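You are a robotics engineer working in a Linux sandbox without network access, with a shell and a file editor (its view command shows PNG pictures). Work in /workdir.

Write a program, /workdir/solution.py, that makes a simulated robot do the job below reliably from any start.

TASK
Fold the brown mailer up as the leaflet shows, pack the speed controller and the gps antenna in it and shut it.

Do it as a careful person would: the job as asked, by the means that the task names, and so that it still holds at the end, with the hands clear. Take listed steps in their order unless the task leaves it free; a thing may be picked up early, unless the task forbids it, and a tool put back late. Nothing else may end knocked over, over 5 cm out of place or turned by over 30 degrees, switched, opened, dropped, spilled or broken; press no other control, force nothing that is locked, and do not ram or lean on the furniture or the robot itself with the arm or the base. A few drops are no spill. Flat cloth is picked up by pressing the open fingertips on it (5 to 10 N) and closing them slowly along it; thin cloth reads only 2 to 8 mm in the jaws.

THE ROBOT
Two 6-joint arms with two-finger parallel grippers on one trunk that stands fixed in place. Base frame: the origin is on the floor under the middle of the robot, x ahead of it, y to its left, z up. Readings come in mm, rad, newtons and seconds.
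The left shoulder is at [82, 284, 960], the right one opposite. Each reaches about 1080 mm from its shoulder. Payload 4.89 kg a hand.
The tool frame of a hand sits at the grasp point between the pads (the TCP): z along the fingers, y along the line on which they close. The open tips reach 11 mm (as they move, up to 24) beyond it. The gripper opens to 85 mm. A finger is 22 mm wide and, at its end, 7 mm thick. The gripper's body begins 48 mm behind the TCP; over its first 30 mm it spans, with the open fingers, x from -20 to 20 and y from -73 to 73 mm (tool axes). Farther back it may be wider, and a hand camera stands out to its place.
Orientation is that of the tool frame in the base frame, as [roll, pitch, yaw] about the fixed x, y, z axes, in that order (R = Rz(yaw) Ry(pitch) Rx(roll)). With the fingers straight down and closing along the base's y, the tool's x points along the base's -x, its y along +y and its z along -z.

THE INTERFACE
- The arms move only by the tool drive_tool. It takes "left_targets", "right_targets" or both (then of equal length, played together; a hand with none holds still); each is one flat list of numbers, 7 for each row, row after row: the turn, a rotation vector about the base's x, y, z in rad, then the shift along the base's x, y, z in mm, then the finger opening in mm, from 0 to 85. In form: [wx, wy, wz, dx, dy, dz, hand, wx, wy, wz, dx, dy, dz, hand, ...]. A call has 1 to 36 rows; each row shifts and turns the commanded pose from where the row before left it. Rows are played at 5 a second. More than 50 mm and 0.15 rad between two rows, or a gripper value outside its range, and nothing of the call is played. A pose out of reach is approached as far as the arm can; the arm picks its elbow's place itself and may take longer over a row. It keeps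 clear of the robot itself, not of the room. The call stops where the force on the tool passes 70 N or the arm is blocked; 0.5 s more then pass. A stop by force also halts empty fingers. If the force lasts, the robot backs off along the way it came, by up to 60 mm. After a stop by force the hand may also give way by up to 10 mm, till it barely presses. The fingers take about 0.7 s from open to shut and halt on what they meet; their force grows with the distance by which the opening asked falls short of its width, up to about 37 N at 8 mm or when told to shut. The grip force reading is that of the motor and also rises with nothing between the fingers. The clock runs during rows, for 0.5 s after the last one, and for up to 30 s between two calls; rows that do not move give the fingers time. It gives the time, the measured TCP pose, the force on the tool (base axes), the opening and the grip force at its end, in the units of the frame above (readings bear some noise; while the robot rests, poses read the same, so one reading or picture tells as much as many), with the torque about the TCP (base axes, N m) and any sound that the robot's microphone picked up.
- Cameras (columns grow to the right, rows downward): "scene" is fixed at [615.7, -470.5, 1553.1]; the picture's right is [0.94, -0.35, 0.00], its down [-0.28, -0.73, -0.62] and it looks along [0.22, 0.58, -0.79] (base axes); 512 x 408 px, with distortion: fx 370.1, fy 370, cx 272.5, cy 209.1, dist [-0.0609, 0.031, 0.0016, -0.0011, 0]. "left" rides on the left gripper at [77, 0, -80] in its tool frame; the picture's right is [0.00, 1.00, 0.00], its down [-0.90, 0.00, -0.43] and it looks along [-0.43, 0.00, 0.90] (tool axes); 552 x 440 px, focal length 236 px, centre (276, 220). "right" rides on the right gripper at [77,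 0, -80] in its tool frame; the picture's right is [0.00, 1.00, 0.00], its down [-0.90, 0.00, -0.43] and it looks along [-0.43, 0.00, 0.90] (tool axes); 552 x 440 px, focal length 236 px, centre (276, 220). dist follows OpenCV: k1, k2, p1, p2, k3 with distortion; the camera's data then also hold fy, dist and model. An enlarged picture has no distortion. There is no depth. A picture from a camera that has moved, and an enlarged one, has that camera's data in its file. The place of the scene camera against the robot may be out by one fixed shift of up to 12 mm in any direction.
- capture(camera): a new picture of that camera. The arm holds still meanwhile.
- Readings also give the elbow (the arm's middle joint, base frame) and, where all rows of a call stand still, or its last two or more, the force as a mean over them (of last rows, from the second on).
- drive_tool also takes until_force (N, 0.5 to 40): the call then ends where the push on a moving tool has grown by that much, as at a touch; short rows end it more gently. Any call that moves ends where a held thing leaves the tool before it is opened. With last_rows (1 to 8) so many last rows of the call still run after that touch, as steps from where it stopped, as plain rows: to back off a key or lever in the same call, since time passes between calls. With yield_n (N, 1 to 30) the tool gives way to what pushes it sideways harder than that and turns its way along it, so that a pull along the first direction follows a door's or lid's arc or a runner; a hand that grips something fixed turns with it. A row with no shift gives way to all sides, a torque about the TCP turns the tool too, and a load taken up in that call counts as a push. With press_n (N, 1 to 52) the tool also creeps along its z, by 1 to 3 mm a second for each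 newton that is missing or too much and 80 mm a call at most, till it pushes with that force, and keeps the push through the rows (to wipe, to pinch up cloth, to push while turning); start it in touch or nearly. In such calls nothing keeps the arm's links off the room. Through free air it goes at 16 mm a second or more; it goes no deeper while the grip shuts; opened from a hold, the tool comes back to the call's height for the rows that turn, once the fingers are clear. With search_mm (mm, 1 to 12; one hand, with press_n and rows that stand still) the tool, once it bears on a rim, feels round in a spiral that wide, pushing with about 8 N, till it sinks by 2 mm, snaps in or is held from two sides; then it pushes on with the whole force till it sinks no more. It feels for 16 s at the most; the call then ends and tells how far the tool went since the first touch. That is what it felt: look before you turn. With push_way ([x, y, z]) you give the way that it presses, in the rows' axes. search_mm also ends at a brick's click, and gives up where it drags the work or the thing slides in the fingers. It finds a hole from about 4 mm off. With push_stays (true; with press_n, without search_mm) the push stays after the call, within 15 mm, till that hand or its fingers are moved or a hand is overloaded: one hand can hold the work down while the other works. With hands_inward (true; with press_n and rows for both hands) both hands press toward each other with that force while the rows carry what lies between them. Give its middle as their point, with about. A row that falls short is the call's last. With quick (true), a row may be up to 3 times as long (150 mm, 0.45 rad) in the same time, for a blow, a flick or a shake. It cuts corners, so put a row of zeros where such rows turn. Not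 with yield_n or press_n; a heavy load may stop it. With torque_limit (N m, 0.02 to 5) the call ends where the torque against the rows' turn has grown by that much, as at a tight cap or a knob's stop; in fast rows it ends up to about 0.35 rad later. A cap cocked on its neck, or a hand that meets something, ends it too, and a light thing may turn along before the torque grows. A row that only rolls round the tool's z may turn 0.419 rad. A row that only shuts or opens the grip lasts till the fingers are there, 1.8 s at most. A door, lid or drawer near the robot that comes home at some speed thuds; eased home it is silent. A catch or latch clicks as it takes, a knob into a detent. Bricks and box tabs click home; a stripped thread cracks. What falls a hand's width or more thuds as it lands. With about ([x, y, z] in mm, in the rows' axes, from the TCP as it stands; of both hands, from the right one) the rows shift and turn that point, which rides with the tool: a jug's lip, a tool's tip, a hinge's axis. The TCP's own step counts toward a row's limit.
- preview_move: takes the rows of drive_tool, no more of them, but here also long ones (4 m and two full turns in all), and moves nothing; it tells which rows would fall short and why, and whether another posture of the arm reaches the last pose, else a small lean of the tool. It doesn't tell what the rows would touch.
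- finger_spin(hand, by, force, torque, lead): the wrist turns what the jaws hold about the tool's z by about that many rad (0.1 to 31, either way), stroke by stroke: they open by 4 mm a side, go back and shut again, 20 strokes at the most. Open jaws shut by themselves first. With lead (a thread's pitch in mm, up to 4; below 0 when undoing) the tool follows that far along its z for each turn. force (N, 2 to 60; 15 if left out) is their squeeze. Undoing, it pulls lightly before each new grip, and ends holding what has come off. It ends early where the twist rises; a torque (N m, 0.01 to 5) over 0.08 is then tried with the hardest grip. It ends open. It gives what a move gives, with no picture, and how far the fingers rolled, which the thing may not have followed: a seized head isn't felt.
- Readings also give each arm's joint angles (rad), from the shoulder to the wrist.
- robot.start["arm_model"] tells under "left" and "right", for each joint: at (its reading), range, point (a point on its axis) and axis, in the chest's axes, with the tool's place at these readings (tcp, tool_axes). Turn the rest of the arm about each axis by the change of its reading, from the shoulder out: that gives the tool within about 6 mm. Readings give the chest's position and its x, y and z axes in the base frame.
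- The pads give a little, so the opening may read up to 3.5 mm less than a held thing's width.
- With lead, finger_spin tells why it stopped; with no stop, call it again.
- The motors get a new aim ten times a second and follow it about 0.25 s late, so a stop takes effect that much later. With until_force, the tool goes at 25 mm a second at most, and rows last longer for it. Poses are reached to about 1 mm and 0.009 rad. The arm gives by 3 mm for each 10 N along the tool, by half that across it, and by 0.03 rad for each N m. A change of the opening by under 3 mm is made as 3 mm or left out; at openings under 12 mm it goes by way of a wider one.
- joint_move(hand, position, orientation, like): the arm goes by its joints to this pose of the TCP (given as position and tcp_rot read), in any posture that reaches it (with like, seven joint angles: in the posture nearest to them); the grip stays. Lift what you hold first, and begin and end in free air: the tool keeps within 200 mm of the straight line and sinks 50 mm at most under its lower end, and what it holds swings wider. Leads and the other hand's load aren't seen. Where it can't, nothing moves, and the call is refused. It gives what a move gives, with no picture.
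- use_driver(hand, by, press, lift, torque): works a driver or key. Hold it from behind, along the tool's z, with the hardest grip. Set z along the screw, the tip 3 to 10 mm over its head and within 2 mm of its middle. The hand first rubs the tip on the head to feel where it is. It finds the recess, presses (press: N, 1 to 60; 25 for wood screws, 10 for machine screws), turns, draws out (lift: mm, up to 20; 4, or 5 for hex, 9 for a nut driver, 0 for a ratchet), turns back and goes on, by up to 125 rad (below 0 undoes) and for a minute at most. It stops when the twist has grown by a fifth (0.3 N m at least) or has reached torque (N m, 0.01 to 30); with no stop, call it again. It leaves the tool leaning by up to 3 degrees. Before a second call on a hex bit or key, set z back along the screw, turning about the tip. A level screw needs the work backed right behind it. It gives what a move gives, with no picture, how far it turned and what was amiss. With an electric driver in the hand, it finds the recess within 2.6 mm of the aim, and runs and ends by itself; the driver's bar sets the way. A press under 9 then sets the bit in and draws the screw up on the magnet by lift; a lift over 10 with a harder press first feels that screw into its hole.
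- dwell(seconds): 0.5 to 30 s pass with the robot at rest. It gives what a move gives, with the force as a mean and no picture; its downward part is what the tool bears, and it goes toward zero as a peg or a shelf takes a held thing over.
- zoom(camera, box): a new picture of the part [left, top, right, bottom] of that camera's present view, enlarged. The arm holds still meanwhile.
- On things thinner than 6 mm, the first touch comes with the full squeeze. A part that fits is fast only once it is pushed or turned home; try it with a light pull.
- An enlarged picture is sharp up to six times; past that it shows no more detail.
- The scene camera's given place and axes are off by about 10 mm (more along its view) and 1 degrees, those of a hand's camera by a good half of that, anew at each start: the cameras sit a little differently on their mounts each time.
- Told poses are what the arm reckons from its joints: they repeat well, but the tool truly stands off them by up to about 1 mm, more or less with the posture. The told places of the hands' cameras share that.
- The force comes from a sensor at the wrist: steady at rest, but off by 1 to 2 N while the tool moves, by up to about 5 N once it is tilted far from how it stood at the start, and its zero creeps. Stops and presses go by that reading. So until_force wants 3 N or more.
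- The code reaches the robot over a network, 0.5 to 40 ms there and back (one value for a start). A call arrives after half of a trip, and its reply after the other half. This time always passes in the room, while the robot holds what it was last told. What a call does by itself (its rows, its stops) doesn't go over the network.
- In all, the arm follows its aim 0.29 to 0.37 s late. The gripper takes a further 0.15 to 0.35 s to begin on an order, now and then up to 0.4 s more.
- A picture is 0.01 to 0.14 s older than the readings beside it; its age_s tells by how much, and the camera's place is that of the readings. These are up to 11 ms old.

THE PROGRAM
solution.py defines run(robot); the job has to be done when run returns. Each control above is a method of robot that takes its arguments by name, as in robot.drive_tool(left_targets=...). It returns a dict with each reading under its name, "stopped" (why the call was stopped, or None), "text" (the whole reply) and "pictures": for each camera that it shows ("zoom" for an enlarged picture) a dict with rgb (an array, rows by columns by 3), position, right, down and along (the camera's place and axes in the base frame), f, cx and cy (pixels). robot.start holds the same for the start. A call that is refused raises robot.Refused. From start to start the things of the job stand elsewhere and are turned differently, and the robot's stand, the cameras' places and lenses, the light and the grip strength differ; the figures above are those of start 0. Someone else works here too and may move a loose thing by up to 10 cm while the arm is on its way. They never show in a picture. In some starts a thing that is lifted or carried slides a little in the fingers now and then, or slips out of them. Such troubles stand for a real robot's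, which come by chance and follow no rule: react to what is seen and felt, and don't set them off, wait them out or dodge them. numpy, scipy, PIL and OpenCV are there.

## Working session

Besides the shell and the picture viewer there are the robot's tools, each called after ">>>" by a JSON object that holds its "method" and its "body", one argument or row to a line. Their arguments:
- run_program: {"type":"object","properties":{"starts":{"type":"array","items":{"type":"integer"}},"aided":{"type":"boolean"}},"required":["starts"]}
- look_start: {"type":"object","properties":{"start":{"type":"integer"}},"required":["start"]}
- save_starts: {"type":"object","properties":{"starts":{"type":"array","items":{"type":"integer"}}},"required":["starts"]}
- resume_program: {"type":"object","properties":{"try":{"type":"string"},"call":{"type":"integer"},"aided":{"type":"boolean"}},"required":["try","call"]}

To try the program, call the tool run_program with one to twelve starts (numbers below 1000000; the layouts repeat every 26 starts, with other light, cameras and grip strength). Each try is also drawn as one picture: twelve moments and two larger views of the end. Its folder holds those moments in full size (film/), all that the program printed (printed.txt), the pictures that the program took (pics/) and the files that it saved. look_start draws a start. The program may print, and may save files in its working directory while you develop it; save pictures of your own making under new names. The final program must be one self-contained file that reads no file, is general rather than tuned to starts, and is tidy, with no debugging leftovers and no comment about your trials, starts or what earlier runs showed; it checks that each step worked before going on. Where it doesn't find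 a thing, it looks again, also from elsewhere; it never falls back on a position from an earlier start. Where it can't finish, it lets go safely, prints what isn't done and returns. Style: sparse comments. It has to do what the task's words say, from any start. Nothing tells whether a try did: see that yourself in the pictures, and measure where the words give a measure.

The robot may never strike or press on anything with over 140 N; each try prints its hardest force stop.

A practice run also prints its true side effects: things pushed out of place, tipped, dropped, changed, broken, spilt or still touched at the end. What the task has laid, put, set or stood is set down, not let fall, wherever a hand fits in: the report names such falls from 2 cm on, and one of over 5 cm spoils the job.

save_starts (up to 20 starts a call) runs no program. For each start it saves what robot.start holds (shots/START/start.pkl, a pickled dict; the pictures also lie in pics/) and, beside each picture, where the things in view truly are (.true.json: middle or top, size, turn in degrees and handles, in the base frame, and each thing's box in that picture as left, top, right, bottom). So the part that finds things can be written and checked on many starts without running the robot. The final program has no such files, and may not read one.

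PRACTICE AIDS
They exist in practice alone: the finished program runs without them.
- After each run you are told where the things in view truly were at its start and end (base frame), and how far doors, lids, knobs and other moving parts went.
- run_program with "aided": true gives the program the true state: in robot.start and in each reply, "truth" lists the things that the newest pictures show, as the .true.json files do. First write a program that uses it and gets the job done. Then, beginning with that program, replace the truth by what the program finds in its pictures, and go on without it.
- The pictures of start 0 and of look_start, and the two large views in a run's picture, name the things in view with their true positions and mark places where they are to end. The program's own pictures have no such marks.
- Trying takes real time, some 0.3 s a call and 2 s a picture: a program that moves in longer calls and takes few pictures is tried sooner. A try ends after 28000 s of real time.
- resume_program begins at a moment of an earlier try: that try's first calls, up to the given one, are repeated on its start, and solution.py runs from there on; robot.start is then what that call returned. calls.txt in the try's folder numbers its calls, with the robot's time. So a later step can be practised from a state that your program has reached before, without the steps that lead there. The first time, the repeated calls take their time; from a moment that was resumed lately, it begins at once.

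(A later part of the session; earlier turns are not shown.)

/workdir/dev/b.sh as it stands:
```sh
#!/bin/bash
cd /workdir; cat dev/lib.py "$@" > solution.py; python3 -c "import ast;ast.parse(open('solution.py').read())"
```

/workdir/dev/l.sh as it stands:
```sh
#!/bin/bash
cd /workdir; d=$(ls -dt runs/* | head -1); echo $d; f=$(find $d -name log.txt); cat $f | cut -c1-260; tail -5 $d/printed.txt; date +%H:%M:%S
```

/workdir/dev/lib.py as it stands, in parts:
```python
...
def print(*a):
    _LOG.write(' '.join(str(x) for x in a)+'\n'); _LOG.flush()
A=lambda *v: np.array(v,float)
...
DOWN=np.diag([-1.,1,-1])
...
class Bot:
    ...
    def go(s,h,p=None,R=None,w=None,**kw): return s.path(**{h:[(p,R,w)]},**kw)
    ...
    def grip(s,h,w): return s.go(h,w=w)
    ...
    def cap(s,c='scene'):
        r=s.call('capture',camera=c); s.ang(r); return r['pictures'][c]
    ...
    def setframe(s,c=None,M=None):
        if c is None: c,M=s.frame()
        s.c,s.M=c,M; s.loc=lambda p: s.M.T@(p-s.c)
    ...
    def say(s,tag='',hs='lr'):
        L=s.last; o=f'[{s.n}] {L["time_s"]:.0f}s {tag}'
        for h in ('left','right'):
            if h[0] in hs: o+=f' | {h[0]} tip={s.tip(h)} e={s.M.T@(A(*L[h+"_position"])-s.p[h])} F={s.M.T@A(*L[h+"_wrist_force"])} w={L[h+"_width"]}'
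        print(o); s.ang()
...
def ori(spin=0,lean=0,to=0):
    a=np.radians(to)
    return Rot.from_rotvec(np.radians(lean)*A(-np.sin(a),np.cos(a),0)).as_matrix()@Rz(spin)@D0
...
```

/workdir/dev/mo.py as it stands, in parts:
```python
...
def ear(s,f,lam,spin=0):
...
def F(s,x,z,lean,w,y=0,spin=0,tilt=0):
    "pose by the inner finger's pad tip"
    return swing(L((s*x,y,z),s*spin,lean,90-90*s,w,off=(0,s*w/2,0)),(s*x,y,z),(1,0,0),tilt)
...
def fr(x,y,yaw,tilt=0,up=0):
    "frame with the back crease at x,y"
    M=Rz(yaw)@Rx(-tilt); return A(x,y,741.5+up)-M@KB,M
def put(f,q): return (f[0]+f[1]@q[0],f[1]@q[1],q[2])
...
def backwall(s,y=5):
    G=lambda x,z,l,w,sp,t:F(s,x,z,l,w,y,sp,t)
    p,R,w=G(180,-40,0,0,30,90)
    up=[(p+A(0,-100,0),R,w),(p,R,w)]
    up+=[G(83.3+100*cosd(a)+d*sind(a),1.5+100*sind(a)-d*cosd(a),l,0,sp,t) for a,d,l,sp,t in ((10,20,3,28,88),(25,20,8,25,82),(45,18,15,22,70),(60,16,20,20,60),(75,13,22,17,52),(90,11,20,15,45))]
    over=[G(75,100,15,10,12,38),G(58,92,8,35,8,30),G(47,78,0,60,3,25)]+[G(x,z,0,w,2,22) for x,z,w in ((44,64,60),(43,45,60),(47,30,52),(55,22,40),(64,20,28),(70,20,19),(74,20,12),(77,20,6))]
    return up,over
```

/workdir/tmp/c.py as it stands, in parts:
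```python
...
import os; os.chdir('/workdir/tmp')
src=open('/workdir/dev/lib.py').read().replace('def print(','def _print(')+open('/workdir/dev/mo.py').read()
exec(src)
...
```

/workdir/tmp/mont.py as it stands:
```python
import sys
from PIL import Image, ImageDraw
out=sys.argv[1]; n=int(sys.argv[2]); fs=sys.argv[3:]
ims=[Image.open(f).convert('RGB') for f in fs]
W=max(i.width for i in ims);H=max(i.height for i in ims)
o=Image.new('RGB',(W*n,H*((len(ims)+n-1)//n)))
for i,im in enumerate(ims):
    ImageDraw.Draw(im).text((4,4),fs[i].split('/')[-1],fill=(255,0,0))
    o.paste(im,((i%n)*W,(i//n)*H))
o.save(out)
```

```bash
cd /workdir; dev/l.sh
```

```text
runs/024_start21
      ([749.0, 1.0, 742.0], 90.0, 0) FW=87 ?
[2] 84s slid | r tip=[-42.8 -51.3  28.1] e=[-0.8  0.2  0.3] F=[-0.8  0.9  1.9] w=4.4
      ([799.0, -21.0, 741.0], 90.0, 0) FW=87 ?
[4] 89s press | l tip=[ 61.6 102.   10. ] e=[0. 0. 0.] F=[ 4.9  2.3 14.1] w=0.0 | r tip=[-42.4 -50.9  28.1] e=[-0.4  0.7  0.3] F=[-1.1  0.2  0.9] w=3.9
      ([799.0, -20.0, 742.0], 90.0, 0) FW=88 ?
[7] 93s repinch | l tip=[ 61.  101.2  10.3] e=[-0.5 -0.7  0.1] F=[ 0.4 -0.4 14.9] w=0.0 | r tip=[-40.5 -48.3  15.6] e=[ 1.5  3.1 -1. ] F=[5.2 4.1 1.4] w=3.1
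      ([799.0, -24.0, 743.0], 89.0, 1) FW=88 BW=1 ?
[8] 96s 55 | l tip=[ 60.9 101.8  10.3] e=[-0.6 -0.2  0.2] F=[ 0.4  1.7 15.7] w=0.0 | r tip=[-42.8  -9.9 101.9] e=[-0.9 -1.8  1.2] F=[ 1.5 -6.8  3.2] w=3.6
      ([779.0, -26.0, 792.0], 88.0, 48) FW=43 BW=35 LID=13 rw=1 ?
[9] 99s 100 | l tip=[ 60.8 101.7  10.4] e=[-0.7 -0.3  0.3] F=[ 1.   1.7 15.2] w=0.0 | r tip=[-39.4  70.9 119. ] e=[2.6 0.1 1.3] F=[10.7 -2.9  3.1] w=3.6
      ([740.0, -24.0, 797.0], 87.0, 96) FW=1 BW=92 LID=4 rw=1 ?
[10] 100s 125 | l tip=[ 60.4 101.9  10.2] e=[-1.1 -0.1  0.1] F=[-0.9  2.7 15.8] w=0.0 | r tip=[-38.3 119.1  99.5] e=[3.6 1.  0.8] F=[13.9 -1.5  3.9] w=3.1
      ([718.0, -24.0, 786.0], 88.0, 122) BW=121 LID=3 ?
      ([718.0, -24.0, 786.0], 88.0, 122) BW=121 LID=3 ?
[12] 103s 75 | l tip=[ 60.5 101.7  10.2] e=[-1.  -0.3  0.1] F=[-0.5  2.6 15.8] w=0.0 | r tip=[-40.9  25.5 115.2] e=[ 0.8  0.9 -0.7] F=[4.4 0.1 1. ] w=3.1
      ([762.0, -24.0, 794.0], 88.0, 73) FW=18 BW=69 LID=4 ?
[13] 105s left | l tip=[279.7 160.5  83.5] e=[0. 0. 0.] F=[3.2 0.  0.5] w=0.0 | r tip=[-42.5  25.2 115.4] e=[-0.6  0.6 -0.4] F=[-0.9 -0.6  0.8] w=2.9
      ([759.0, -27.0, 795.0], 90.0, 70) FW=20 BW=67 LID=4 ?
[14] 109s 118 | r tip=[-42.4 -44.1  14.6] e=[-0.5  0.6 -0.6] F=[1.5 0.  2. ] w=3.1
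      ([800.0, -26.0, 743.0], 89.0, 1) FW=117 row=1 BW=52 LID=4 ?
[15] 111s 85 | r tip=[-42.2 -52.2  16.5] e=[-0.4  0.8 -0.3] F=[-0.6  0.8  1.5] w=2.9
      ([801.0, -26.0, 743.0], 90.0, 1) FW=84 row=1 BW=52 LID=4 ?
      ([801.0, -26.0, 743.0], 90.0, 1) FW=84 row=1 BW=52 LID=4 ?
[17] 117s ear0 | l tip=[113.2 -53.4  17.3] e=[ 1.2 -0.1 -1.1] F=[ 1.3 -0.5 -2.6] w=0.0
      ([800.0, -27.0, 743.0], 90.0, 1) rfe=15 FW=84 row=1 BW=52 ?LID
[18] 118s ear | l tip=[ 51.5 -39.   12.7] e=[ 1.7  0.3 -0.9] F=[ 3.6  2.  -1.4] w=0.0
      ([803.0, -26.0, 743.0], 89.0, 1) rfe=172 FW=85 row=1 BW=52 ?LID
[19] 120s out | l tip=[122.3   1.3  90.4] e=[ 2.  -0.3 -1. ] F=[ 2.3  0.7 -2.4] w=0.0
      ([802.0, -26.0, 743.0], 90.0, 1) rfe=88 FW=84 row=1 BW=52 ?LID
[20] 122s ear0 | l tip=[113.5  63.1  13.2] e=[ 1.5  0.1 -1.7] F=[ 1.6  2.  -2.9] w=0.0
      ([802.0, -26.0, 743.0], 89.0, 1) rfe=88 FW=84 row=1 rbe=18 BW=59 ?LID
[21] 124s ear | l tip=[51.3 48.4 16.4] e=[ 1.5 -0.2 -1.3] F=[ 2.1  0.1 -2.7] w=0.0
      ([801.0, -27.0, 743.0], 90.0, 1) rfe=88 FW=84 row=1 rbe=159 BW=45 LID=3 ?
[22] 126s out | l tip=[122.2   7.5  94.3] e=[ 1.9 -0.1 -1.2] F=[ 0.6  0.5 -3.1] w=0.0
      ([801.0, -27.0, 743.0], 90.0, 1) rfe=88 FW=84 row=1 rbe=81 BW=44 ?LID
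  NOTE 23 left hand out of reach, approached as far as the arm can: row 8 (row 8: joint 6 at its end (1 is at the shoulder); short by 24.0 mm and 0.017 rad)
[24] 132s back | r tip=[-43.   58.6 106.3] e=[-1.   1.5  2.3] F=[2.4 1.  5.6] w=2.9
      ([753.0, -27.0, 793.0], 90.0, 87) rfe=88 FW=84 row=1 rbe=81 BW=87 LID=3 ?
[25] 135s behind | l tip=[178.6   5.4 -39.7] e=[-1.3  0.4  0.3] F=[0.3 0.  0.3] w=0.0 | r tip=[-43.  -52.2  18. ] e=[-1.1 -2.   2. ] F=[ 4.2 -6.2  1.3] w=3.1
      ([753.0, -27.0, 793.0], 90.0, 87) rfe=88 FW=84 row=1 rbe=81 BW=87 LID=3 ?
[26] 136s up | l tip=[181.6   4.9  25. ] e=[-0.9 -0.1 -0.6] F=[ 0.3  0.2 -0.9] w=0.0 | r tip=[-42.9 -52.2  17.9] e=[-1.1 -2.   1.8] F=[ 2.8 -5.8  1.7] w=3.1
      ([752.0, -27.0, 793.0], 90.0, 87) rfe=88 FW=84 row=17 rwt=6 riw=5 rbe=81 BW=87 LID=3 ?
[27] 137s up | l tip=[146.    4.2  80.2] e=[-1.1 -0.8  0.1] F=[ 3.  -0.9  0.3] w=0.0 | r tip=[-42.8 -52.2  18. ] e=[-1.1 -2.   1.9] F=[ 3.  -6.1  2.6] w=3.1
      ([752.0, -27.0, 793.0], 90.0, 87) rfe=88 FW=84 row=57 rwt=6 riw=5 rbe=85 BW=87 ?LID
[28] 139s up | l tip=[ 93.9   4.7 101.4] e=[-0.5 -0.3 -0.2] F=[ 3.6 -0.4 -0.2] w=0.0 | r tip=[-42.9 -52.2  17.6] e=[-1.1 -2.1  1.5] F=[ 4.4 -5.9  1.2] w=3.1
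      ([753.0, -27.0, 793.0], 90.0, 87) rfe=88 FW=84 row=82 rwt=6 riw=5 rbe=88 BW=87 ?LID
[29] 140s square | l tip=[93.8 -2.  98.2] e=[-0.5 -0.1  0.1] F=[3.5 0.2 0.5] w=0.0 | r tip=[-43.1 -51.6  17.2] e=[-1.2 -2.2  0.9] F=[ 3.1 -3.9  0.2] w=3.1
      ([749.0, -27.0, 793.0], 90.0, 90) rfe=89 FW=88 row=83 rwt=5 riw=4 rbe=89 BW=90 ?LID
[30] 141s over | l tip=[78.8  6.5 99.7] e=[-0.9 -0.2 -0. ] F=[ 4.6 -0.4  1.1] w=9.6
      ([749.0, -27.0, 793.0], 90.0, 90) rfe=90 FW=88 row=90 rwt=10 riw=8 rbe=90 BW=90 LID=3 ?
[31] 143s over | l tip=[74.5  7.9 91.4] e=[-0.6 -0.5  0.3] F=[ 4.1 -1.7  1.8] w=34.8
      ([749.0, -27.0, 793.0], 90.0, 90) rfe=90 FW=88 row=90 rwt=29 riw=12 rbe=90 BW=90 LID=3 ?
[32] 144s over | l tip=[75.8  5.9 79.2] e=[-1.2 -0.6  0.5] F=[ 4.6 -3.1  2.2] w=60.1
      ([750.0, -27.0, 793.0], 90.0, 90) rfe=90 FW=88 row=90 rwt=61 riw=11 rbe=90 BW=90 LID=3 ?
[33] 145s over | l tip=[73.   6.3 64.9] e=[-1.   0.3  0.5] F=[ 3.9 -2.5  1.8] w=60.1
      ([750.0, -27.0, 793.0], 89.0, 90) rfe=90 FW=88 row=90 rwt=84 riw=10 rbe=90 BW=90 LID=3 ?
[34] 146s over | l tip=[71.8  5.7 46.3] e=[-1.1 -0.2  0.8] F=[ 2.8 -2.3  2.3] w=60.3
      ([750.0, -27.0, 793.0], 89.0, 90) rfe=90 FW=88 row=90 rwt=100 riw=23 rbe=90 BW=90 LID=3 ?
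[35] 147s over | l tip=[71.8  5.6 31.1] e=[-1.1 -0.2  0.6] F=[ 2.4 -2.4  1.9] w=52.5
      ([750.0, -27.0, 793.0], 89.0, 90) rfe=90 FW=88 row=90 rwt=99 riw=45 rbe=90 BW=90 LID=3 ?
[36] 149s over | l tip=[73.6  5.2 22.9] e=[-1.3 -0.4  0.5] F=[ 0.5 -1.3  3. ] w=41.1
      ([750.0, -27.0, 793.0], 89.0, 90) rfe=90 FW=88 row=90 rwt=99 riw=59 rbe=90 BW=90 LID=3 ?
[37] 150s over | l tip=[73.1  4.9 21.9] e=[-4.5 -0.6  1.5] F=[-7.  -2.   3.9] w=29.9
      ([751.0, -24.0, 793.0], 89.0, 91) rfe=89 FW=87 row=89 rwt=98 riw=63 rbe=89 BW=91 LID=3 ?
[38] 151s over | l tip=[74.   4.2 22. ] e=[-5.  -1.   1.9] F=[-8.3 -3.2  3.5] w=21.3
      ([751.0, -22.0, 794.0], 89.0, 91) rfe=89 FW=87 row=89 rwt=87 riw=79 rbe=89 BW=91 LID=3 ?
[39] 153s over | l tip=[75.9  3.9 21.3] e=[-3.7 -1.3  1.2] F=[-4.6 -3.8  3.8] w=14.3
      ([752.0, -23.0, 794.0], 88.0, 91) rfe=89 FW=87 row=90 rwt=71 riw=103 rbe=90 BW=91 LID=3 ?
[40] 154s over | l tip=[76.9  4.  21.2] e=[-2.8 -1.   1.3] F=[-2.5 -3.7  2.9] w=10.4
      ([752.0, -24.0, 794.0], 88.0, 92) rfe=90 FW=87 row=90 rwt=70 riw=111 rbe=90 BW=91 LID=3 ?
      ([752.0, -24.0, 794.0], 88.0, 92) rfe=90 FW=87 row=90 rwt=70 riw=111 rbe=90 BW=91 LID=3 ?
[42] 156s open | l tip=[75.7  3.7 22.9] e=[-3.9 -1.   2.3] F=[ 3.4 -2.5 -0.5] w=29.6 | r tip=[-42.  -52.1  17.5] e=[-0.1 -2.6  1.1] F=[ 5.1 -5.   1.5] w=2.9
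      ([751.0, -26.0, 794.0], 88.0, 91) rfe=89 FW=87 row=90 rwt=77 riw=102 rbe=90 BW=91 LID=3 ?
[43] 158s out | l tip=[ 78.9 -28.8 104.5] e=[-1.1  0.   0.4] F=[ 2.9 -1.9 -0.7] w=29.6 | r tip=[-42.2 -52.   17.4] e=[-0.3 -2.5  1. ] F=[ 4.5 -4.6  1.1] w=2.9
      ([751.0, -26.0, 794.0], 88.0, 91) rfe=89 FW=87 row=90 rwt=78 riw=101 rbe=90 low=-1 BW=91 ?LID
      ([751.0, -26.0, 794.0], 88.0, 91) rfe=89 FW=87 row=90 rwt=78 riw=101 rbe=90 low=-1 BW=91 ?LID
15:48:06
```

```bash
cd /workdir; ls runs/024_start21/pics/*.png; tail -8 runs/024_start21/calls.txt; python3 tmp/mont.py tmp/m.png 2 $(ls runs/024_start21/pics/*left.png | tail -2)
```

```text
runs/024_start21/pics/061_scene.png
runs/024_start21/pics/073_zoom.png
runs/024_start21/pics/080_right.png
runs/024_start21/pics/110_left.png
runs/024_start21/pics/114_left.png
79 150.0 s drive_tool
80 151.4 s drive_tool
81 152.7 s drive_tool
82 153.9 s drive_tool
83 153.9 s capture
84 156.5 s drive_tool
85 157.7 s drive_tool
86 157.7 s capture
```

View /workdir/tmp/m.png

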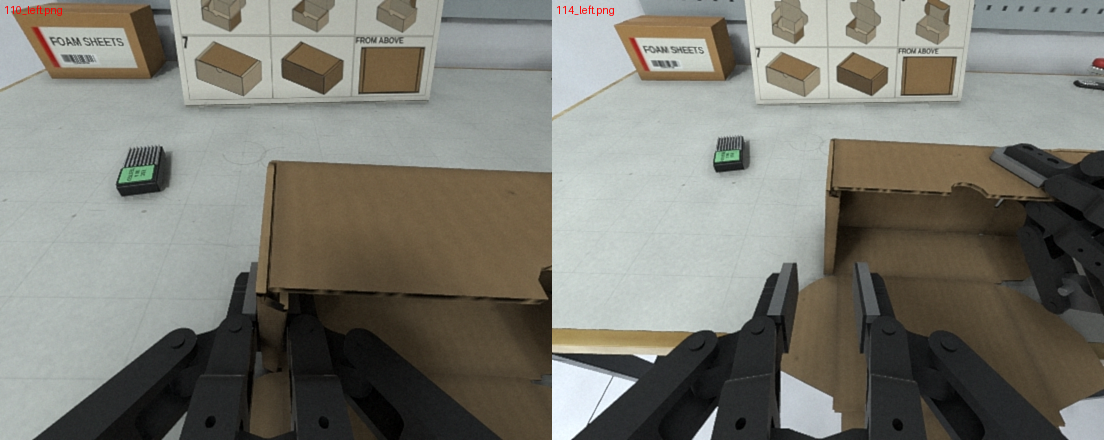

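```bash
cd /workdir
cat > dev/e17.py <<'E'
def run(robot):
    b=Bot(robot); b.scene=b.cap(); b.w['right']=0
    def mv(h,*q,**k): return b.mv(h,*[put((b.c,b.M),x) for x in q],**k)
    b.setframe(*fr(750,-26,88,90))
    G=lambda x,z,w=0:F(1,x,z,0,w,0,2,22)
    b.grip('left',0); mv('left',G(79,70))
    for z in (66,63,60,57,54): r=mv('left',G(79,z)); b.say(z)
    print(r['text'])
    mv('left',G(79,75)); b.say('off')
    mv('left',G(66,80,28),G(66,25,28)); b.say('in'); mv('left',G(75,25,10)); b.grip('left',0); b.say('squeeze');b.grip('left',28); b.say('open')
    b.go('left',b.p['left']-90*b.R['left'][:,2]); b.say('out')
    b.go('left',A(560,150,900),b.M@ori(0,45,0)); b.cap('left')
    b.grip('right',30); b.go('right',b.p['right']-80*b.R['right'][:,2]); b.say('free'); b.cap('right')
E
dev/b.sh dev/mo.py dev/e17.py
```

```text
(no output)
```

>>> {"method": "resume_program", "body": {
  "try": "024_start21",
  "call": 86,
  "aided": true
}}

```text
start 21: the program ran to its end; ended at 175 s after 19 calls; force stops 0; side effects: none; picture: runs/025_start21/film.png
truly, at the start (base frame, mm): brown mailer middle [763.0, -111.0, 741.0], turned -99.0 degrees; speed controller middle [878.0, 175.0, 748.0], turned -142.0 degrees; brown mailer inside top [767.0, -112.0, 743.0], turned -99.0 degrees; gps antenna middle [714.0, -391.0, 748.0], turned 34.0 degrees
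truly, at the end (base frame, mm): brown mailer middle [752.0, -28.0, 793.0], turned 85.0 degrees; speed controller middle [886.0, 202.0, 748.0], turned -167.0 degrees; brown mailer inside top [751.0, -28.0, 789.0], turned 85.0 degrees; gps antenna middle [714.0, -391.0, 748.0], turned 34.0 degrees; brown mailer left front ear middle [716.0, -128.0, 845.0], turned to 0.2 degrees (shut 90.0, open 0.0); brown mailer left lid wing middle [636.0, -112.0, 744.0], turned to 0.3 degrees (shut 90.0, open 0.0); brown mailer front wall middle [723.0, -25.0, 845.0], turned to 88.0 degrees (shut 90.0, open 0.0); brown mailer left outer wall middle [743.0, -141.0, 793.0], turned to -1.4 degrees (shut 90.0, open 0.0); brown mailer left back ear middle [716.0, -128.0, 742.0], turned to 0.5 degrees (shut 90.0, open 0.0); brown mailer right wall top middle [700.0, 57.0, 793.0], turned to 80.5 degrees (shut 90.0, open 0.0); brown mailer left wall top middle [742.0, -173.0, 793.0], turned to 0.0 degrees (shut 90.0, open 0.0); brown mailer right lid wing middle [652.0, 75.0, 744.0], turned to 0.5 degrees (shut 90.0, open 0.0); brown mailer lid middle [644.0, -19.0, 744.0], turned to 3.0 degrees (shut 90.0, open 0.0); brown mailer right front ear middle [730.0, 54.0, 823.0], turned to 89.4 degrees (shut 90.0, open 0.0); brown mailer left inner wall middle [740.0, -205.0, 793.0], turned to 0.0 degrees (shut 90.0, open 0.0); brown mailer tuck flap middle [569.0, -12.0, 748.0], turned to -0.0 degrees (shut 90.0, open 0.0)
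truly, parts that move: brown mailer front wall turns from 90 (shut) to 0 (open) degrees: 87.4 at the start, 0.3 to 116.8 on the way, 88 at the end; brown mailer left front ear turns from 90 (shut) to 0 (open) degrees: 0.2 at the start, 0.2 to 0.2 on the way, 0.2 at the end; brown mailer left outer wall turns from 90 (shut) to 0 (open) degrees: 0.1 at the start, -2.2 to 0.1 on the way, -1.4 at the end; brown mailer left wall top turns from 90 (shut) to 0 (open) degrees: 0 at the start, 0 to 0 on the way, 0 at the end; brown mailer right front ear turns from 90 (shut) to 0 (open) degrees: 0 at the start, 0 to 172 on the way, 89.4 at the end; brown mailer back wall turns from 90 (shut) to 0 (open) degrees: 0.2 at the start, -0.1 to 120.9 on the way, 90.2 at the end; brown mailer left inner wall turns from 90 (shut) to 0 (open) degrees: 0 at the start, 0 to 0 on the way, 0 at the end; brown mailer left back ear turns from 90 (shut) to 0 (open) degrees: 0.3 at the start, 0.3 to 0.5 on the way, 0.5 at the end
```

```bash
cd /workdir; dev/l.sh
```

```text
runs/025_start21
      ([751.0, -26.0, 794.0], 88.0, 91) rfe=89 FW=87 row=90 rwt=78 riw=101 rbe=90 low=-1 BW=91 ?
  NOTE 4 heard: click
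[4] 161s 66 | l tip=[79.2  0.3 65.8] e=[ 0.3  0.3 -0.2] F=[ 2.8 -2.8  1. ] w=0.0 | r tip=[-36.8 -52.3  14. ] e=[-0.1  0.1 -0.2] F=[ 4.  -4.2  0.6] w=2.9
      ([751.0, -26.0, 793.0], 88.0, 91) rfe=89 FW=87 row=90 rwt=80 riw=99 rbe=90 low=-1 BW=91 LID=3 ?
[5] 162s 63 | l tip=[78.8  0.4 63.5] e=[-0.1  0.4  0.5] F=[ 2.9 -2.4  3.6] w=0.0 | r tip=[-37.8 -52.   13.2] e=[-0.8  0.4 -0.8] F=[ 3.9 -3.9 -1.3] w=2.9
      ([752.0, -27.0, 793.0], 88.0, 91) rfe=89 FW=87 row=90 rwt=80 riw=99 rbe=90 low=-1 BW=91 LID=3 ?
[6] 163s 60 | l tip=[78.9  0.5 61.4] e=[-0.   0.5  1.4] F=[ 3.9 -2.5  4.9] w=0.0 | r tip=[-38.2 -52.   12.7] e=[-1.2  0.4 -1.2] F=[ 2.8 -3.8 -2.5] w=2.9
      ([753.0, -28.0, 793.0], 87.0, 91) rfe=89 FW=87 row=90 rwt=80 riw=99 rbe=90 low=-2 BW=91 LID=3 ?
[7] 164s 57 | l tip=[78.9  0.4 58.8] e=[-0.   0.4  1.8] F=[ 3.9 -3.3  5. ] w=0.0 | r tip=[-38.4 -52.   12.4] e=[-1.3  0.4 -1.5] F=[ 2.5 -3.8 -2.8] w=2.9
      ([754.0, -29.0, 793.0], 86.0, 91) rfe=90 FW=88 row=90 rwt=80 riw=99 rbe=90 low=-2 BW=91 LID=3 ?
[8] 164s 54 | l tip=[79.   0.4 55.4] e=[0.1 0.4 1.4] F=[ 4.3 -2.7  5.3] w=0.0 | r tip=[-38.7 -52.1  12.3] e=[-1.6  0.4 -1.7] F=[ 1.7 -4.1 -3.2] w=2.9
      ([755.0, -30.0, 793.0], 84.0, 91) rfe=90 FW=88 row=90 rwt=80 riw=99 rbe=90 low=-2 BW=91 LID=3 ?
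time_s: 164.4
left_position: [676.5, 55.7, 801.7]
left_tcp_rot: [3.044, -1.183, 0.068]
left_wrist_force: [-5.1, 4.5, 2.7]
left_ft_torque: [-0.11, 0.22, -0.24]
left_width: 0.0
left_finger_force: 23.7
left_joint angles: [0.482, 1.03, 0.0, 1.834, 4.013, 1.981, -2.925]
left_elbow: [379.9, 245.2, 1178.9]
right_position: [715.6, -74.2, 845.7]
right_tcp_rot: [-1.597, 0.019, -1.153]
right_wrist_force: [3.3, 1.6, 4.1]
right_ft_torque: [-0.01, -0.27, -1.05]
right_width: 2.9
right_finger_force: 23.9
right_joint angles: [0.246, 1.15, 0.0, 1.756, 4.451, 1.4, -1.557]
right_elbow: [434.9, -319.1, 1132.9]
left joints allow a turn about the tool's z of: [0.0, -5.934]
chest position: [-0.2, 0.0, 959.7]
chest axes: [[1.0, 0.0, 0.0001], [0.0, 1.0, 0.0], [-0.0001, 0.0, 1.0]]
[9] 165s off | l tip=[79.4  0.1 74.4] e=[ 0.4  0.1 -0.6] F=[ 2.8 -2.1 -0.7] w=0.0 | r tip=[-37.4 -51.9  14.3] e=[-0.6  0.5  0.2] F=[ 3.2 -4.   0.6] w=2.9
      ([753.0, -28.0, 793.0], 85.0, 90) rfe=89 FW=88 row=90 rwt=80 riw=99 rbe=90 low=-2 BW=90 LID=3 ?
[10] 166s in | l tip=[80.   1.1 24.3] e=[ 0.1  0.6 -0.9] F=[ 3.  -2.3  0.2] w=28.1 | r tip=[-37.3 -51.9  14.2] e=[-0.6  0.5  0.1] F=[ 3.1 -4.6  0.7] w=2.9
      ([753.0, -28.0, 793.0], 85.0, 90) rfe=89 FW=88 row=90 rwt=80 riw=99 rbe=90 low=-2 BW=90 LID=3 ?
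[12] 169s squeeze | l tip=[79.4  0.2 24.5] e=[-0.2  0.  -0.6] F=[ 3.3 -2.6  1.4] w=10.9 | r tip=[-37.2 -51.9  14.2] e=[-0.6  0.5 -0. ] F=[ 3.3 -4.6  0.5] w=2.9
      ([753.0, -28.0, 793.0], 85.0, 90) rfe=90 FW=88 row=90 rwt=80 riw=100 rbe=90 low=-2 BW=90 LID=3 ?
[13] 170s open | l tip=[79.6 -0.1 25.2] e=[-0.3 -0.1 -0.5] F=[ 3.7 -2.1 -0.2] w=28.3 | r tip=[-37.3 -51.9  14.3] e=[-0.7  0.5  0.1] F=[ 2.7 -4.   0.6] w=3.1
      ([753.0, -28.0, 793.0], 85.0, 90) rfe=89 FW=88 row=90 rwt=80 riw=99 rbe=90 low=-1 BW=90 LID=3 ?
[14] 172s out | l tip=[ 80.8 -33.5 108.4] e=[ 0.9  0.3 -0.7] F=[ 3.6 -2.  -0.6] w=28.3 | r tip=[-37.3 -51.8  14.3] e=[-0.6  0.6  0.2] F=[ 2.7 -3.7  0.3] w=3.1
      ([753.0, -28.0, 793.0], 85.0, 90) rfe=89 FW=88 row=90 rwt=80 riw=99 low=-1 BW=90 LID=3 ?rbe
  NOTE 15 left hand out of reach, approached as far as the arm can: row 4 (row 4: joint 6 at its end (1 is at the shoulder); short by 19.0 mm and 0.14 rad)
      ([752.0, -28.0, 793.0], 85.0, 90) rfe=89 FW=88 rwt=80 riw=99 low=-1 BW=90 LID=3 ?row,rbe
[18] 175s free | l tip=[108.9 -65.2 137. ] e=[-0.2  0.1 -0.1] F=[ 3.9 -1.2 -0.5] w=28.3 | r tip=[-73.3 -51.9  85.8] e=[ 0.   2.5 -0.2] F=[3.1 0.4 1.3] w=29.9
      ([752.0, -28.0, 793.0], 85.0, 90) rfe=89 FW=88 rwt=80 low=-1 LID=3 ?row,riw,rbe,BW
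      ([752.0, -28.0, 793.0], 85.0, 90) rfe=89 FW=88 rwt=80 low=-1 LID=3 ?row,riw,rbe,BW
15:52:32
```

```bash
cd /workdir
python3 - <<'E'
s=open('/workdir/dev/mo.py').read()
a=s.index("    over=[G(75,100,15,10,12,38)")
b=s.index("\n",a)
s=s[:a]+"    over=[G(75,100,15,10,12,38),G(58,92,8,35,8,30),G(47,78,0,60,3,25)]+[G(x,z,0,w,2,22) for x,z,w in ((44,64,60),(44,48,60),(49,38,52),(56,31,40),(64,27,28),(70,25,19),(74,24,12),(77,23,6),(77,19,6))]"+s[b:]
open('/workdir/dev/mo.py','w').write(s)
E
cat > dev/e18.py <<'E'
def run(robot):
    b=Bot(robot); b.scene=b.cap()
    def mv(h,*q,**k): return b.mv(h,*[put((b.c,b.M),x) for x in q],**k)
    b.go('right',A(560,-330,950),DOWN,0)
    b.setframe(*fr(752,-28,85,90))
    def H(z,w,s=1): return F(s,80-w/2,z,0,w,5,2,22)
    p,R,w=H(25,30); mv('left',(p-90*R[:,2],R,w),H(25,30)); b.grip('left',0); b.say('grip')
    hold_=H(25,0)
    b.mv('left',*[put(fr(752-32*t,-28+28*t,85+5*t,90-90*t,3*np.sin(np.pi*t)),hold_) for t in np.linspace(0,1,15)[1:]]); b.setframe(*fr(720,0,90)); b.say('upright')
    for f,lam in ((-1,0),(1,0)):
        P=ear(-1,f,lam,30); P=[(p-A(0,0,2),R,w) for p,R,w in P]; mv('right',*P[:3]); b.say('ear0','r'); mv('right',*P[3:-2]); b.say('ear','r'); mv('right',*P[-2:]); b.say('out','r')
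    b.go('right',A(650,-330,950),b.R['right'])
    b.mv('left',*[put(fr(720+30*t,30*t,90,90*t,3*np.sin(np.pi*t)-2*t),hold_) for t in np.linspace(0,1,15)[1:]]); b.setframe(*fr(750,30,90,90)); b.say('back')
    up,over=backwall(-1)
    mv('right',*up[:2]); b.say('behind')
    for i in (2,4,6): mv('right',*up[i:i+2]); b.say('up')
    mv('right',*over[:4]); b.say('over','r')
    for P in over[4:]: mv('right',P); b.say('over','r')
    b.grip('right',30); b.say('open')
    b.go('right',b.p['right']-70*b.R['right'][:,2]); b.say('out'); b.grip('right',0)
    for z in (70,66,63): mv('right',F(-1,79,z,0,0,0,2,22)); b.say(z)
    b.go('right',b.p['right']-70*b.R['right'][:,2]); b.cap('right')
E
dev/b.sh dev/mo.py dev/e18.py; tail -1 runs/025_start21/calls.txt
```

```text
105 175.4 s capture
```

>>> {"method": "resume_program", "body": {
  "try": "025_start21",
  "call": 105,
  "aided": true
}}

```text
start 21: the program ran to its end; ended at 237 s after 34 calls; force stops 0; side effects: rp mailer right side is still touched; rp mailer right inner is still touched; picture: runs/026_start21/film.png
truly, at the start (base frame, mm): brown mailer middle [763.0, -111.0, 741.0], turned -99.0 degrees; speed controller middle [878.0, 175.0, 748.0], turned -142.0 degrees; brown mailer inside top [767.0, -112.0, 743.0], turned -99.0 degrees; gps antenna middle [714.0, -391.0, 748.0], turned 34.0 degrees
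truly, at the end (base frame, mm): brown mailer middle [752.0, 31.0, 796.0], turned 91.0 degrees; speed controller middle [886.0, 202.0, 748.0], turned -167.0 degrees; brown mailer inside top [751.0, 30.0, 792.0], turned 91.0 degrees; gps antenna middle [714.0, -391.0, 748.0], turned 34.0 degrees; brown mailer right wall top middle [691.0, 110.0, 793.0], turned to 80.4 degrees (shut 90.0, open 0.0); brown mailer right inner wall middle [719.0, 107.0, 793.0], turned to 100.0 degrees (shut 90.0, open 0.0); brown mailer right outer wall middle [721.0, 114.0, 793.0], turned to 89.7 degrees (shut 90.0, open 0.0); brown mailer right front ear middle [722.0, 111.0, 823.0], turned to 89.5 degrees (shut 90.0, open 0.0); brown mailer right lid wing middle [641.0, 120.0, 743.0], turned to 0.4 degrees (shut 90.0, open 0.0); brown mailer left lid wing middle [644.0, -66.0, 749.0], turned to -1.4 degrees (shut 90.0, open 0.0); brown mailer left inner wall middle [689.0, -64.0, 799.0], turned to 48.1 degrees (shut 90.0, open 0.0); brown mailer front wall middle [723.0, 32.0, 848.0], turned to 88.2 degrees (shut 90.0, open 0.0); brown mailer back wall middle [722.0, 28.0, 744.0], turned to 89.5 degrees (shut 90.0, open 0.0); brown mailer lid middle [643.0, 27.0, 746.0], turned to 2.1 degrees (shut 90.0, open 0.0); brown mailer tuck flap middle [567.0, 26.0, 749.0], turned to -0.0 degrees (shut 90.0, open 0.0); brown mailer left wall top middle [705.0, -90.0, 800.0], turned to 56.2 degrees (shut 90.0, open 0.0)
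truly, parts that move: brown mailer front wall turns from 90 (shut) to 0 (open) degrees: 86.8 at the start, 86.8 to 88.2 on the way, 88.2 at the end; brown mailer left front ear turns from 90 (shut) to 0 (open) degrees: 0.2 at the start, 0.2 to 164.8 on the way, 84.7 at the end; brown mailer right wall top turns from 90 (shut) to 0 (open) degrees: 78.1 at the start, 78.1 to 81.3 on the way, 80.4 at the end; brown mailer right lid wing turns from 90 (shut) to 0 (open) degrees: 0.5 at the start, 0.4 to 0.5 on the way, 0.4 at the end; brown mailer left outer wall turns from 90 (shut) to 0 (open) degrees: -0.6 at the start, -2.2 to 90.4 on the way, 50.1 at the end; brown mailer right front ear turns from 90 (shut) to 0 (open) degrees: 89.4 at the start, 89.4 to 90 on the way, 89.5 at the end; brown mailer right inner wall turns from 90 (shut) to 0 (open) degrees: 101.1 at the start, 98.7 to 101.1 on the way, 100 at the end; brown mailer right outer wall turns from 90 (shut) to 0 (open) degrees: 89.6 at the start, 89.6 to 90.4 on the way, 89.7 at the end
```

```bash
cd /workdir; dev/l.sh
```

```text
runs/026_start21
      ([752.0, -28.0, 793.0], 85.0, 90) rfe=89 FW=88 rwt=80 low=-1 LID=3 ?
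[4] 184s grip | l tip=[80.3  6.1 24.8] e=[0.3 0.4 0.4] F=[ 3.3 -2.7 -0.1] w=9.6 | r tip=[-317.  -133.   166.9] e=[ 0.5 -0.2  0.4] F=[-0.7  0.9  0. ] w=0.0
      ([753.0, -27.0, 795.0], 86.0, 90) rfe=89 FW=88 row=90 rwt=81 riw=99 rbe=90 BW=90 LID=3 ?
[5] 188s upright | l tip=[80.4  4.7 25.9] e=[ 0.4 -0.3  1.1] F=[-0.4  0.6  1.4] w=9.6 | r tip=[-329.4  211.7  185.9] e=[0.5 0.2 0.1] F=[-0.5 -0.1 -0.6] w=0.0
      ([776.0, 1.0, 742.0], 92.0, 0) rfe=90 FW=88 row=90 rwt=81 riw=99 rbe=90 BW=90 LID=3 ?
[6] 193s ear0 | r tip=[-112.1  -51.6   18.2] e=[-0.1 -0.  -1.3] F=[ 0.1 -1.9  1.2] w=0.0
      ([773.0, 1.0, 742.0], 91.0, 0) rfe=90 FW=88 row=90 rwt=81 riw=99 lfe=28 rbe=90 BW=90 ?LID
[7] 195s ear | r tip=[-50.5 -37.6  13.1] e=[-0.7  0.3 -0.4] F=[-2.2 -0.1  2.2] w=0.0
      ([775.0, 2.0, 742.0], 91.0, 0) rfe=90 FW=88 row=90 rwt=81 riw=99 lfe=165 rbe=90 BW=89 ?LID
[8] 198s out | r tip=[-120.8    3.1   90.6] e=[-0.4  0.3 -0.7] F=[2.  0.3 1. ] w=0.0
      ([774.0, 1.0, 741.0], 92.0, 0) rfe=90 FW=88 row=90 rwt=81 riw=99 lfe=84 rbe=90 BW=88 ?LID
[9] 201s ear0 | r tip=[-111.7   51.7   18.9] e=[ 0.3  0.1 -0.6] F=[0.6 0.8 1.8] w=0.0
      ([776.0, 1.0, 741.0], 92.0, 0) rfe=90 FW=88 row=90 rwt=81 riw=99 rbe=90 lbe=10 ?lfe,BW,LID
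[10] 202s ear | r tip=[-51.1  37.5  13. ] e=[-1.3 -0.5 -0.5] F=[-3.  -4.5  2.1] w=0.0
      ([771.0, 2.0, 742.0], 90.0, 0) rfe=90 row=90 rwt=81 riw=99 lfe=84 rbe=90 BW=88 lbe=172 lw=-2 ?FW,LID
[11] 204s out | r tip=[-121.    -2.6   90.4] e=[-0.7  0.2 -0.9] F=[ 0.  -0.3  1.1] w=0.0
      ([774.0, 1.0, 741.0], 92.0, 0) rfe=90 FW=88 row=90 rwt=81 riw=99 lfe=84 rbe=90 BW=88 lbe=89 lw=-2 ?LID
  NOTE 12 right hand out of reach, approached as far as the arm can: row 7 (row 7: joint 6 at its end (1 is at the shoulder); short by 13.0 mm and 0.017 rad)
[13] 210s back | l tip=[80.1  6.  25.8] e=[ 0.1 -1.   1. ] F=[ 2.8 -5.   0.3] w=9.6 | r tip=[-334.5 -133.8  102.5] e=[-0.3  0.   0.1] F=[-1.  -1.6 -0.6] w=0.0
      ([752.0, 30.0, 795.0], 91.0, 89) rfe=89 FW=88 row=90 rwt=81 riw=99 lfe=84 rbe=90 BW=89 lbe=89 LID=2 ?
[14] 212s behind | l tip=[79.9  6.2 25.8] e=[-0.1 -0.8  1. ] F=[ 3.3 -6.1 -0.3] w=9.6 | r tip=[-180.5    4.7  -40.3] e=[-0.5 -0.3 -0.2] F=[0.5 0.1 0.5] w=0.0
      ([752.0, 30.0, 795.0], 91.0, 89) rfe=89 FW=88 row=90 rwt=81 riw=99 rbe=90 BW=89 LID=2 ?lfe,lbe
[15] 214s up | l tip=[79.7  6.2 26.1] e=[-0.2 -0.7  1.4] F=[ 3.9 -6.1  0.6] w=9.6 | r tip=[-183.     4.1   25.6] e=[-0.5 -0.9  0. ] F=[-0.9 -1.  -1.8] w=0.0
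      ([749.0, 30.0, 795.0], 90.0, 89) rfe=90 FW=88 row=90 rwt=81 riw=99 lfe=84 rbe=90 low=20 BW=90 lwt=6 liw=5 ?lbe,LID
[16] 215s up | l tip=[79.8  6.2 26.2] e=[-0.2 -0.7  1.5] F=[ 3.4 -5.3  0.1] w=9.6 | r tip=[-147.4    4.    80.2] e=[-0.3 -1.   0.1] F=[ 0.8 -1.  -0.7] w=0.0
      ([750.0, 30.0, 795.0], 90.0, 90) rfe=90 FW=88 row=90 rwt=81 riw=99 rbe=90 low=61 BW=90 lwt=6 liw=5 lw=-1 ?lfe,lbe,LID
[17] 217s up | l tip=[80.   6.3 26.1] e=[-0.  -0.7  1.4] F=[ 3.  -5.8  0. ] w=9.6 | r tip=[-95.    3.7 101.5] e=[-0.7 -1.3  0. ] F=[ 1.1 -0.4  0.7] w=0.0
      ([750.0, 30.0, 795.0], 90.0, 89) rfe=90 FW=88 row=90 rwt=81 riw=99 lfe=89 rbe=90 low=85 lwt=5 liw=5 lw=-1 ?BW,lbe,LID
[18] 219s over | r tip=[-74.5   5.6  65. ] e=[-0.6 -0.3  0.6] F=[2.7 0.8 4.5] w=60.3
      ([754.0, 32.0, 795.0], 92.0, 89) rfe=89 row=90 rwt=81 riw=100 lfe=90 rbe=90 low=90 lwt=74 liw=12 lbe=90 lw=-1 ?FW,BW,LID
[19] 219s over | r tip=[-74.4   5.4  48.3] e=[-0.5 -0.5 -0.1] F=[2.5 1.3 3.9] w=60.3
      ([754.0, 32.0, 795.0], 92.0, 89) rfe=89 row=90 rwt=81 riw=100 lfe=90 rbe=90 low=90 lwt=98 liw=11 lbe=90 lw=-1 ?FW,BW,LID
[20] 221s over | r tip=[-75.1   5.7  38.4] e=[-0.2 -0.1 -0.1] F=[5.1 0.3 3.6] w=52.8
      ([754.0, 31.0, 795.0], 92.0, 89) rfe=89 row=90 rwt=81 riw=100 lfe=90 rbe=90 low=90 lwt=100 liw=25 lbe=90 lw=-1 ?FW,BW,LID
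[21] 222s over | r tip=[-75.9   5.5  31. ] e=[ 0.1 -0.1 -0.3] F=[4.9 0.4 3.2] w=40.3
      ([754.0, 31.0, 795.0], 92.0, 89) rfe=89 row=90 rwt=80 riw=100 lfe=90 rbe=90 low=90 lwt=100 liw=43 lbe=90 lw=-1 ?FW,BW,LID
[22] 224s over | r tip=[-77.8   4.6  27. ] e=[ 0.1 -0.8 -0.2] F=[5.6 1.4 3. ] w=28.9
      ([753.0, 30.0, 795.0], 91.0, 89) rfe=89 row=90 rwt=81 riw=100 lfe=90 rbe=90 low=90 lwt=99 liw=59 lbe=90 lw=-1 ?FW,BW,LID
[23] 225s over | r tip=[-76.8   4.9  25.8] e=[ 2.4 -0.4  0.6] F=[9.2 1.  4.5] w=22.1
      ([754.0, 30.0, 795.0], 92.0, 89) rfe=89 row=90 rwt=80 riw=100 lfe=89 rbe=89 low=89 lwt=98 liw=63 lbe=89 lw=-1 ?FW,BW,LID
[24] 227s over | r tip=[-77.8   5.3  25.8] e=[1.8 0.3 1.6] F=[6.8 1.1 7. ] w=19.5
      ([754.0, 30.0, 795.0], 92.0, 89) rfe=89 row=90 rwt=80 riw=100 lfe=89 rbe=90 low=89 lwt=88 liw=76 lbe=89 lw=-1 ?FW,BW,LID
[25] 228s over | r tip=[-77.4   5.2  25.1] e=[2.2 0.3 2. ] F=[7.7 1.1 7.9] w=19.5
      ([755.0, 30.0, 795.0], 92.0, 89) rfe=89 row=90 rwt=80 riw=100 lfe=89 rbe=90 low=89 lwt=88 liw=76 lbe=89 lw=-1 ?FW,BW,LID
[26] 228s over | r tip=[-77.4   5.1  21.9] e=[2.1 0.2 2.8] F=[8.7 0.3 9.8] w=19.5
      ([757.0, 31.0, 795.0], 93.0, 89) rfe=89 row=90 rwt=80 riw=100 lfe=90 rbe=89 low=90 lwt=86 liw=78 lbe=90 lw=-1 ?FW,BW,LID
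[27] 231s open | l tip=[80.6  6.3 25. ] e=[ 0.4 -0.6  0.3] F=[ 3.6 -5.8 -1.8] w=9.6 | r tip=[-76.5   4.8  24.1] e=[2.8 0.2 4.5] F=[3.6 0.9 2.6] w=29.6
      ([754.0, 32.0, 795.0], 92.0, 89) rfe=89 row=90 rwt=80 riw=100 lfe=89 rbe=90 low=88 lwt=78 liw=80 lbe=89 lw=-1 ?FW,BW,LID
[28] 232s out | l tip=[80.   6.4 25.7] e=[-0.  -0.6  1. ] F=[ 3.  -4.9 -0.9] w=9.6 | r tip=[-80.8 -22.   84.6] e=[-0.8 -0.7  0. ] F=[2.8 1.4 0.9] w=29.6
      ([752.0, 31.0, 796.0], 91.0, 89) rfe=90 FW=88 row=90 rwt=80 riw=100 lfe=85 rbe=90 low=52 lwt=56 liw=48 lw=-1 ?BW,lbe,LID
[30] 234s 70 | l tip=[80.   6.4 25.7] e=[-0.  -0.6  1. ] F=[ 2.7 -5.9 -0.2] w=9.6 | r tip=[-79.5  -0.2  69.9] e=[-0.5 -0.2 -0.2] F=[2.4 0.5 1.6] w=0.0
      ([752.0, 31.0, 796.0], 91.0, 89) rfe=90 row=90 rwt=80 riw=100 lfe=85 rbe=90 low=52 lwt=59 liw=51 lbe=89 lw=-1 ?FW,BW,LID
[31] 235s 66 | l tip=[80.   6.3 25.7] e=[-0.  -0.6  1. ] F=[ 2.7 -5.8 -0.1] w=9.6 | r tip=[-79.1   0.1  65.8] e=[-0.1  0.1 -0.3] F=[2.9 1.3 1.8] w=0.0
      ([752.0, 31.0, 796.0], 91.0, 89) rfe=90 row=90 rwt=80 riw=100 lfe=85 rbe=90 low=51 lwt=62 liw=53 lbe=89 lw=-1 ?FW,BW,LID
[32] 236s 63 | l tip=[80.1  6.3 25.6] e=[-0.  -0.6  0.9] F=[ 2.7 -5.9 -0.1] w=9.6 | r tip=[-79.3  -0.1  63.4] e=[-0.3 -0.1  0.3] F=[3.1 1.1 2.2] w=0.0
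      ([752.0, 31.0, 796.0], 91.0, 89) rfe=89 row=90 rwt=80 riw=100 lfe=85 rbe=90 low=50 lwt=64 liw=55 lbe=89 lw=-1 ?FW,BW,LID
      ([752.0, 31.0, 796.0], 91.0, 89) rfe=90 FW=88 row=90 rwt=80 riw=100 BW=90 lwt=56 liw=48 lw=-1 LID=2 ?lfe,rbe,low,lbe
15:56:52
```

```bash
cd /workdir
python3 - <<'E'
s=open('/workdir/dev/mo.py').read()
s=s.replace("((44,64,60),(44,48,60),(49,38,52),(56,31,40),(64,27,28),(70,25,19),(74,24,12),(77,23,6),(77,19,6))","((44,64,60),(44,48,60),(43,32,60),(44,18,56),(50,14,46),(55,14,38),(59,15,32),(62,17,27),(65,19,23),(68,21,19),(71,23,15),(74,25,11),(77,27,6))")
open('/workdir/dev/mo.py','w').write(s)
E
cat > dev/e19.py <<'E'
def run(robot):
    b=Bot(robot); b.scene=b.cap(); b.w['left']=0
    def mv(h,*q,**k): return b.mv(h,*[put((b.c,b.M),x) for x in q],**k)
    b.setframe(*fr(750,30,90,90))
    up,over=backwall(-1)
    mv('right',*over[:7],step=15); b.say('over','r')
    mv('right',*[P for P in over[7:] for _ in (0,1)],over[-1],over[-1]); b.say('squeezed')
    b.grip('right',26); b.say('open','r')
    b.go('right',b.p['right']-60*b.R['right'][:,2]); b.say('out','r'); b.grip('right',0)
    for z in (70,66,63): mv('right',F(-1,79,z,0,0,0,2,22)); b.say(z,'r')
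    b.go('right',b.p['right']-70*b.R['right'][:,2]); b.cap('right')
E
dev/b.sh dev/mo.py dev/e19.py
```

```text
(no output)
```

>>> {"method": "resume_program", "body": {
  "try": "026_start21",
  "call": 122,
  "aided": true
}}

```text
start 21: the program ran to its end; ended at 233 s after 11 calls; force stops 0; side effects: rp mailer right side is still touched; rp mailer right inner is still touched; picture: runs/027_start21/film.png
truly, at the start (base frame, mm): brown mailer middle [763.0, -111.0, 741.0], turned -99.0 degrees; speed controller middle [878.0, 175.0, 748.0], turned -142.0 degrees; brown mailer inside top [767.0, -112.0, 743.0], turned -99.0 degrees; gps antenna middle [714.0, -391.0, 748.0], turned 34.0 degrees
truly, at the end (base frame, mm): brown mailer middle [752.0, 30.0, 795.0], turned 91.0 degrees; speed controller middle [886.0, 202.0, 748.0], turned -167.0 degrees; brown mailer inside top [751.0, 30.0, 791.0], turned 91.0 degrees; gps antenna middle [714.0, -391.0, 748.0], turned 34.0 degrees; brown mailer right wall top middle [691.0, 109.0, 793.0], turned to 81.1 degrees (shut 90.0, open 0.0); brown mailer right inner wall middle [719.0, 107.0, 793.0], turned to 99.3 degrees (shut 90.0, open 0.0); brown mailer right outer wall middle [721.0, 113.0, 793.0], turned to 89.7 degrees (shut 90.0, open 0.0); brown mailer right front ear middle [722.0, 111.0, 823.0], turned to 89.4 degrees (shut 90.0, open 0.0); brown mailer right lid wing middle [641.0, 120.0, 743.0], turned to 0.4 degrees (shut 90.0, open 0.0); brown mailer left lid wing middle [644.0, -67.0, 748.0], turned to -1.4 degrees (shut 90.0, open 0.0); brown mailer front wall middle [723.0, 31.0, 848.0], turned to 88.2 degrees (shut 90.0, open 0.0); brown mailer left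 wall top middle [694.0, -51.0, 799.0], turned to 78.5 degrees (shut 90.0, open 0.0); brown mailer back wall middle [722.0, 28.0, 744.0], turned to 89.5 degrees (shut 90.0, open 0.0); brown mailer tuck flap middle [567.0, 25.0, 749.0], turned to -0.0 degrees (shut 90.0, open 0.0); brown mailer lid middle [643.0, 27.0, 746.0], turned to 2.1 degrees (shut 90.0, open 0.0); brown mailer left front ear middle [725.0, -49.0, 828.0], turned to 89.4 degrees (shut 90.0, open 0.0)
truly, parts that move: brown mailer left front ear turns from 90 (shut) to 0 (open) degrees: 0.2 at the start, 0.2 to 164.8 on the way, 89.4 at the end; brown mailer left lid wing turns from 90 (shut) to 0 (open) degrees: 0.3 at the start, -1.8 to 0.3 on the way, -1.4 at the end; brown mailer front wall turns from 90 (shut) to 0 (open) degrees: 88 at the start, 88 to 88.2 on the way, 88.2 at the end; brown mailer left outer wall turns from 90 (shut) to 0 (open) degrees: -1.4 at the start, -1.4 to 90.3 on the way, 89.6 at the end; brown mailer left back ear turns from 90 (shut) to 0 (open) degrees: 0.5 at the start, 0.5 to 172 on the way, 89.5 at the end; brown mailer right wall top turns from 90 (shut) to 0 (open) degrees: 80.5 at the start, 80.4 to 81.8 on the way, 81.1 at the end; brown mailer left wall top turns from 90 (shut) to 0 (open) degrees: 0 at the start, 0 to 99.3 on the way, 78.5 at the end; brown mailer right lid wing turns from 90 (shut) to 0 (open) degrees: 0.5 at the start, 0.4 to 0.5 on the way, 0.4 at the end
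```

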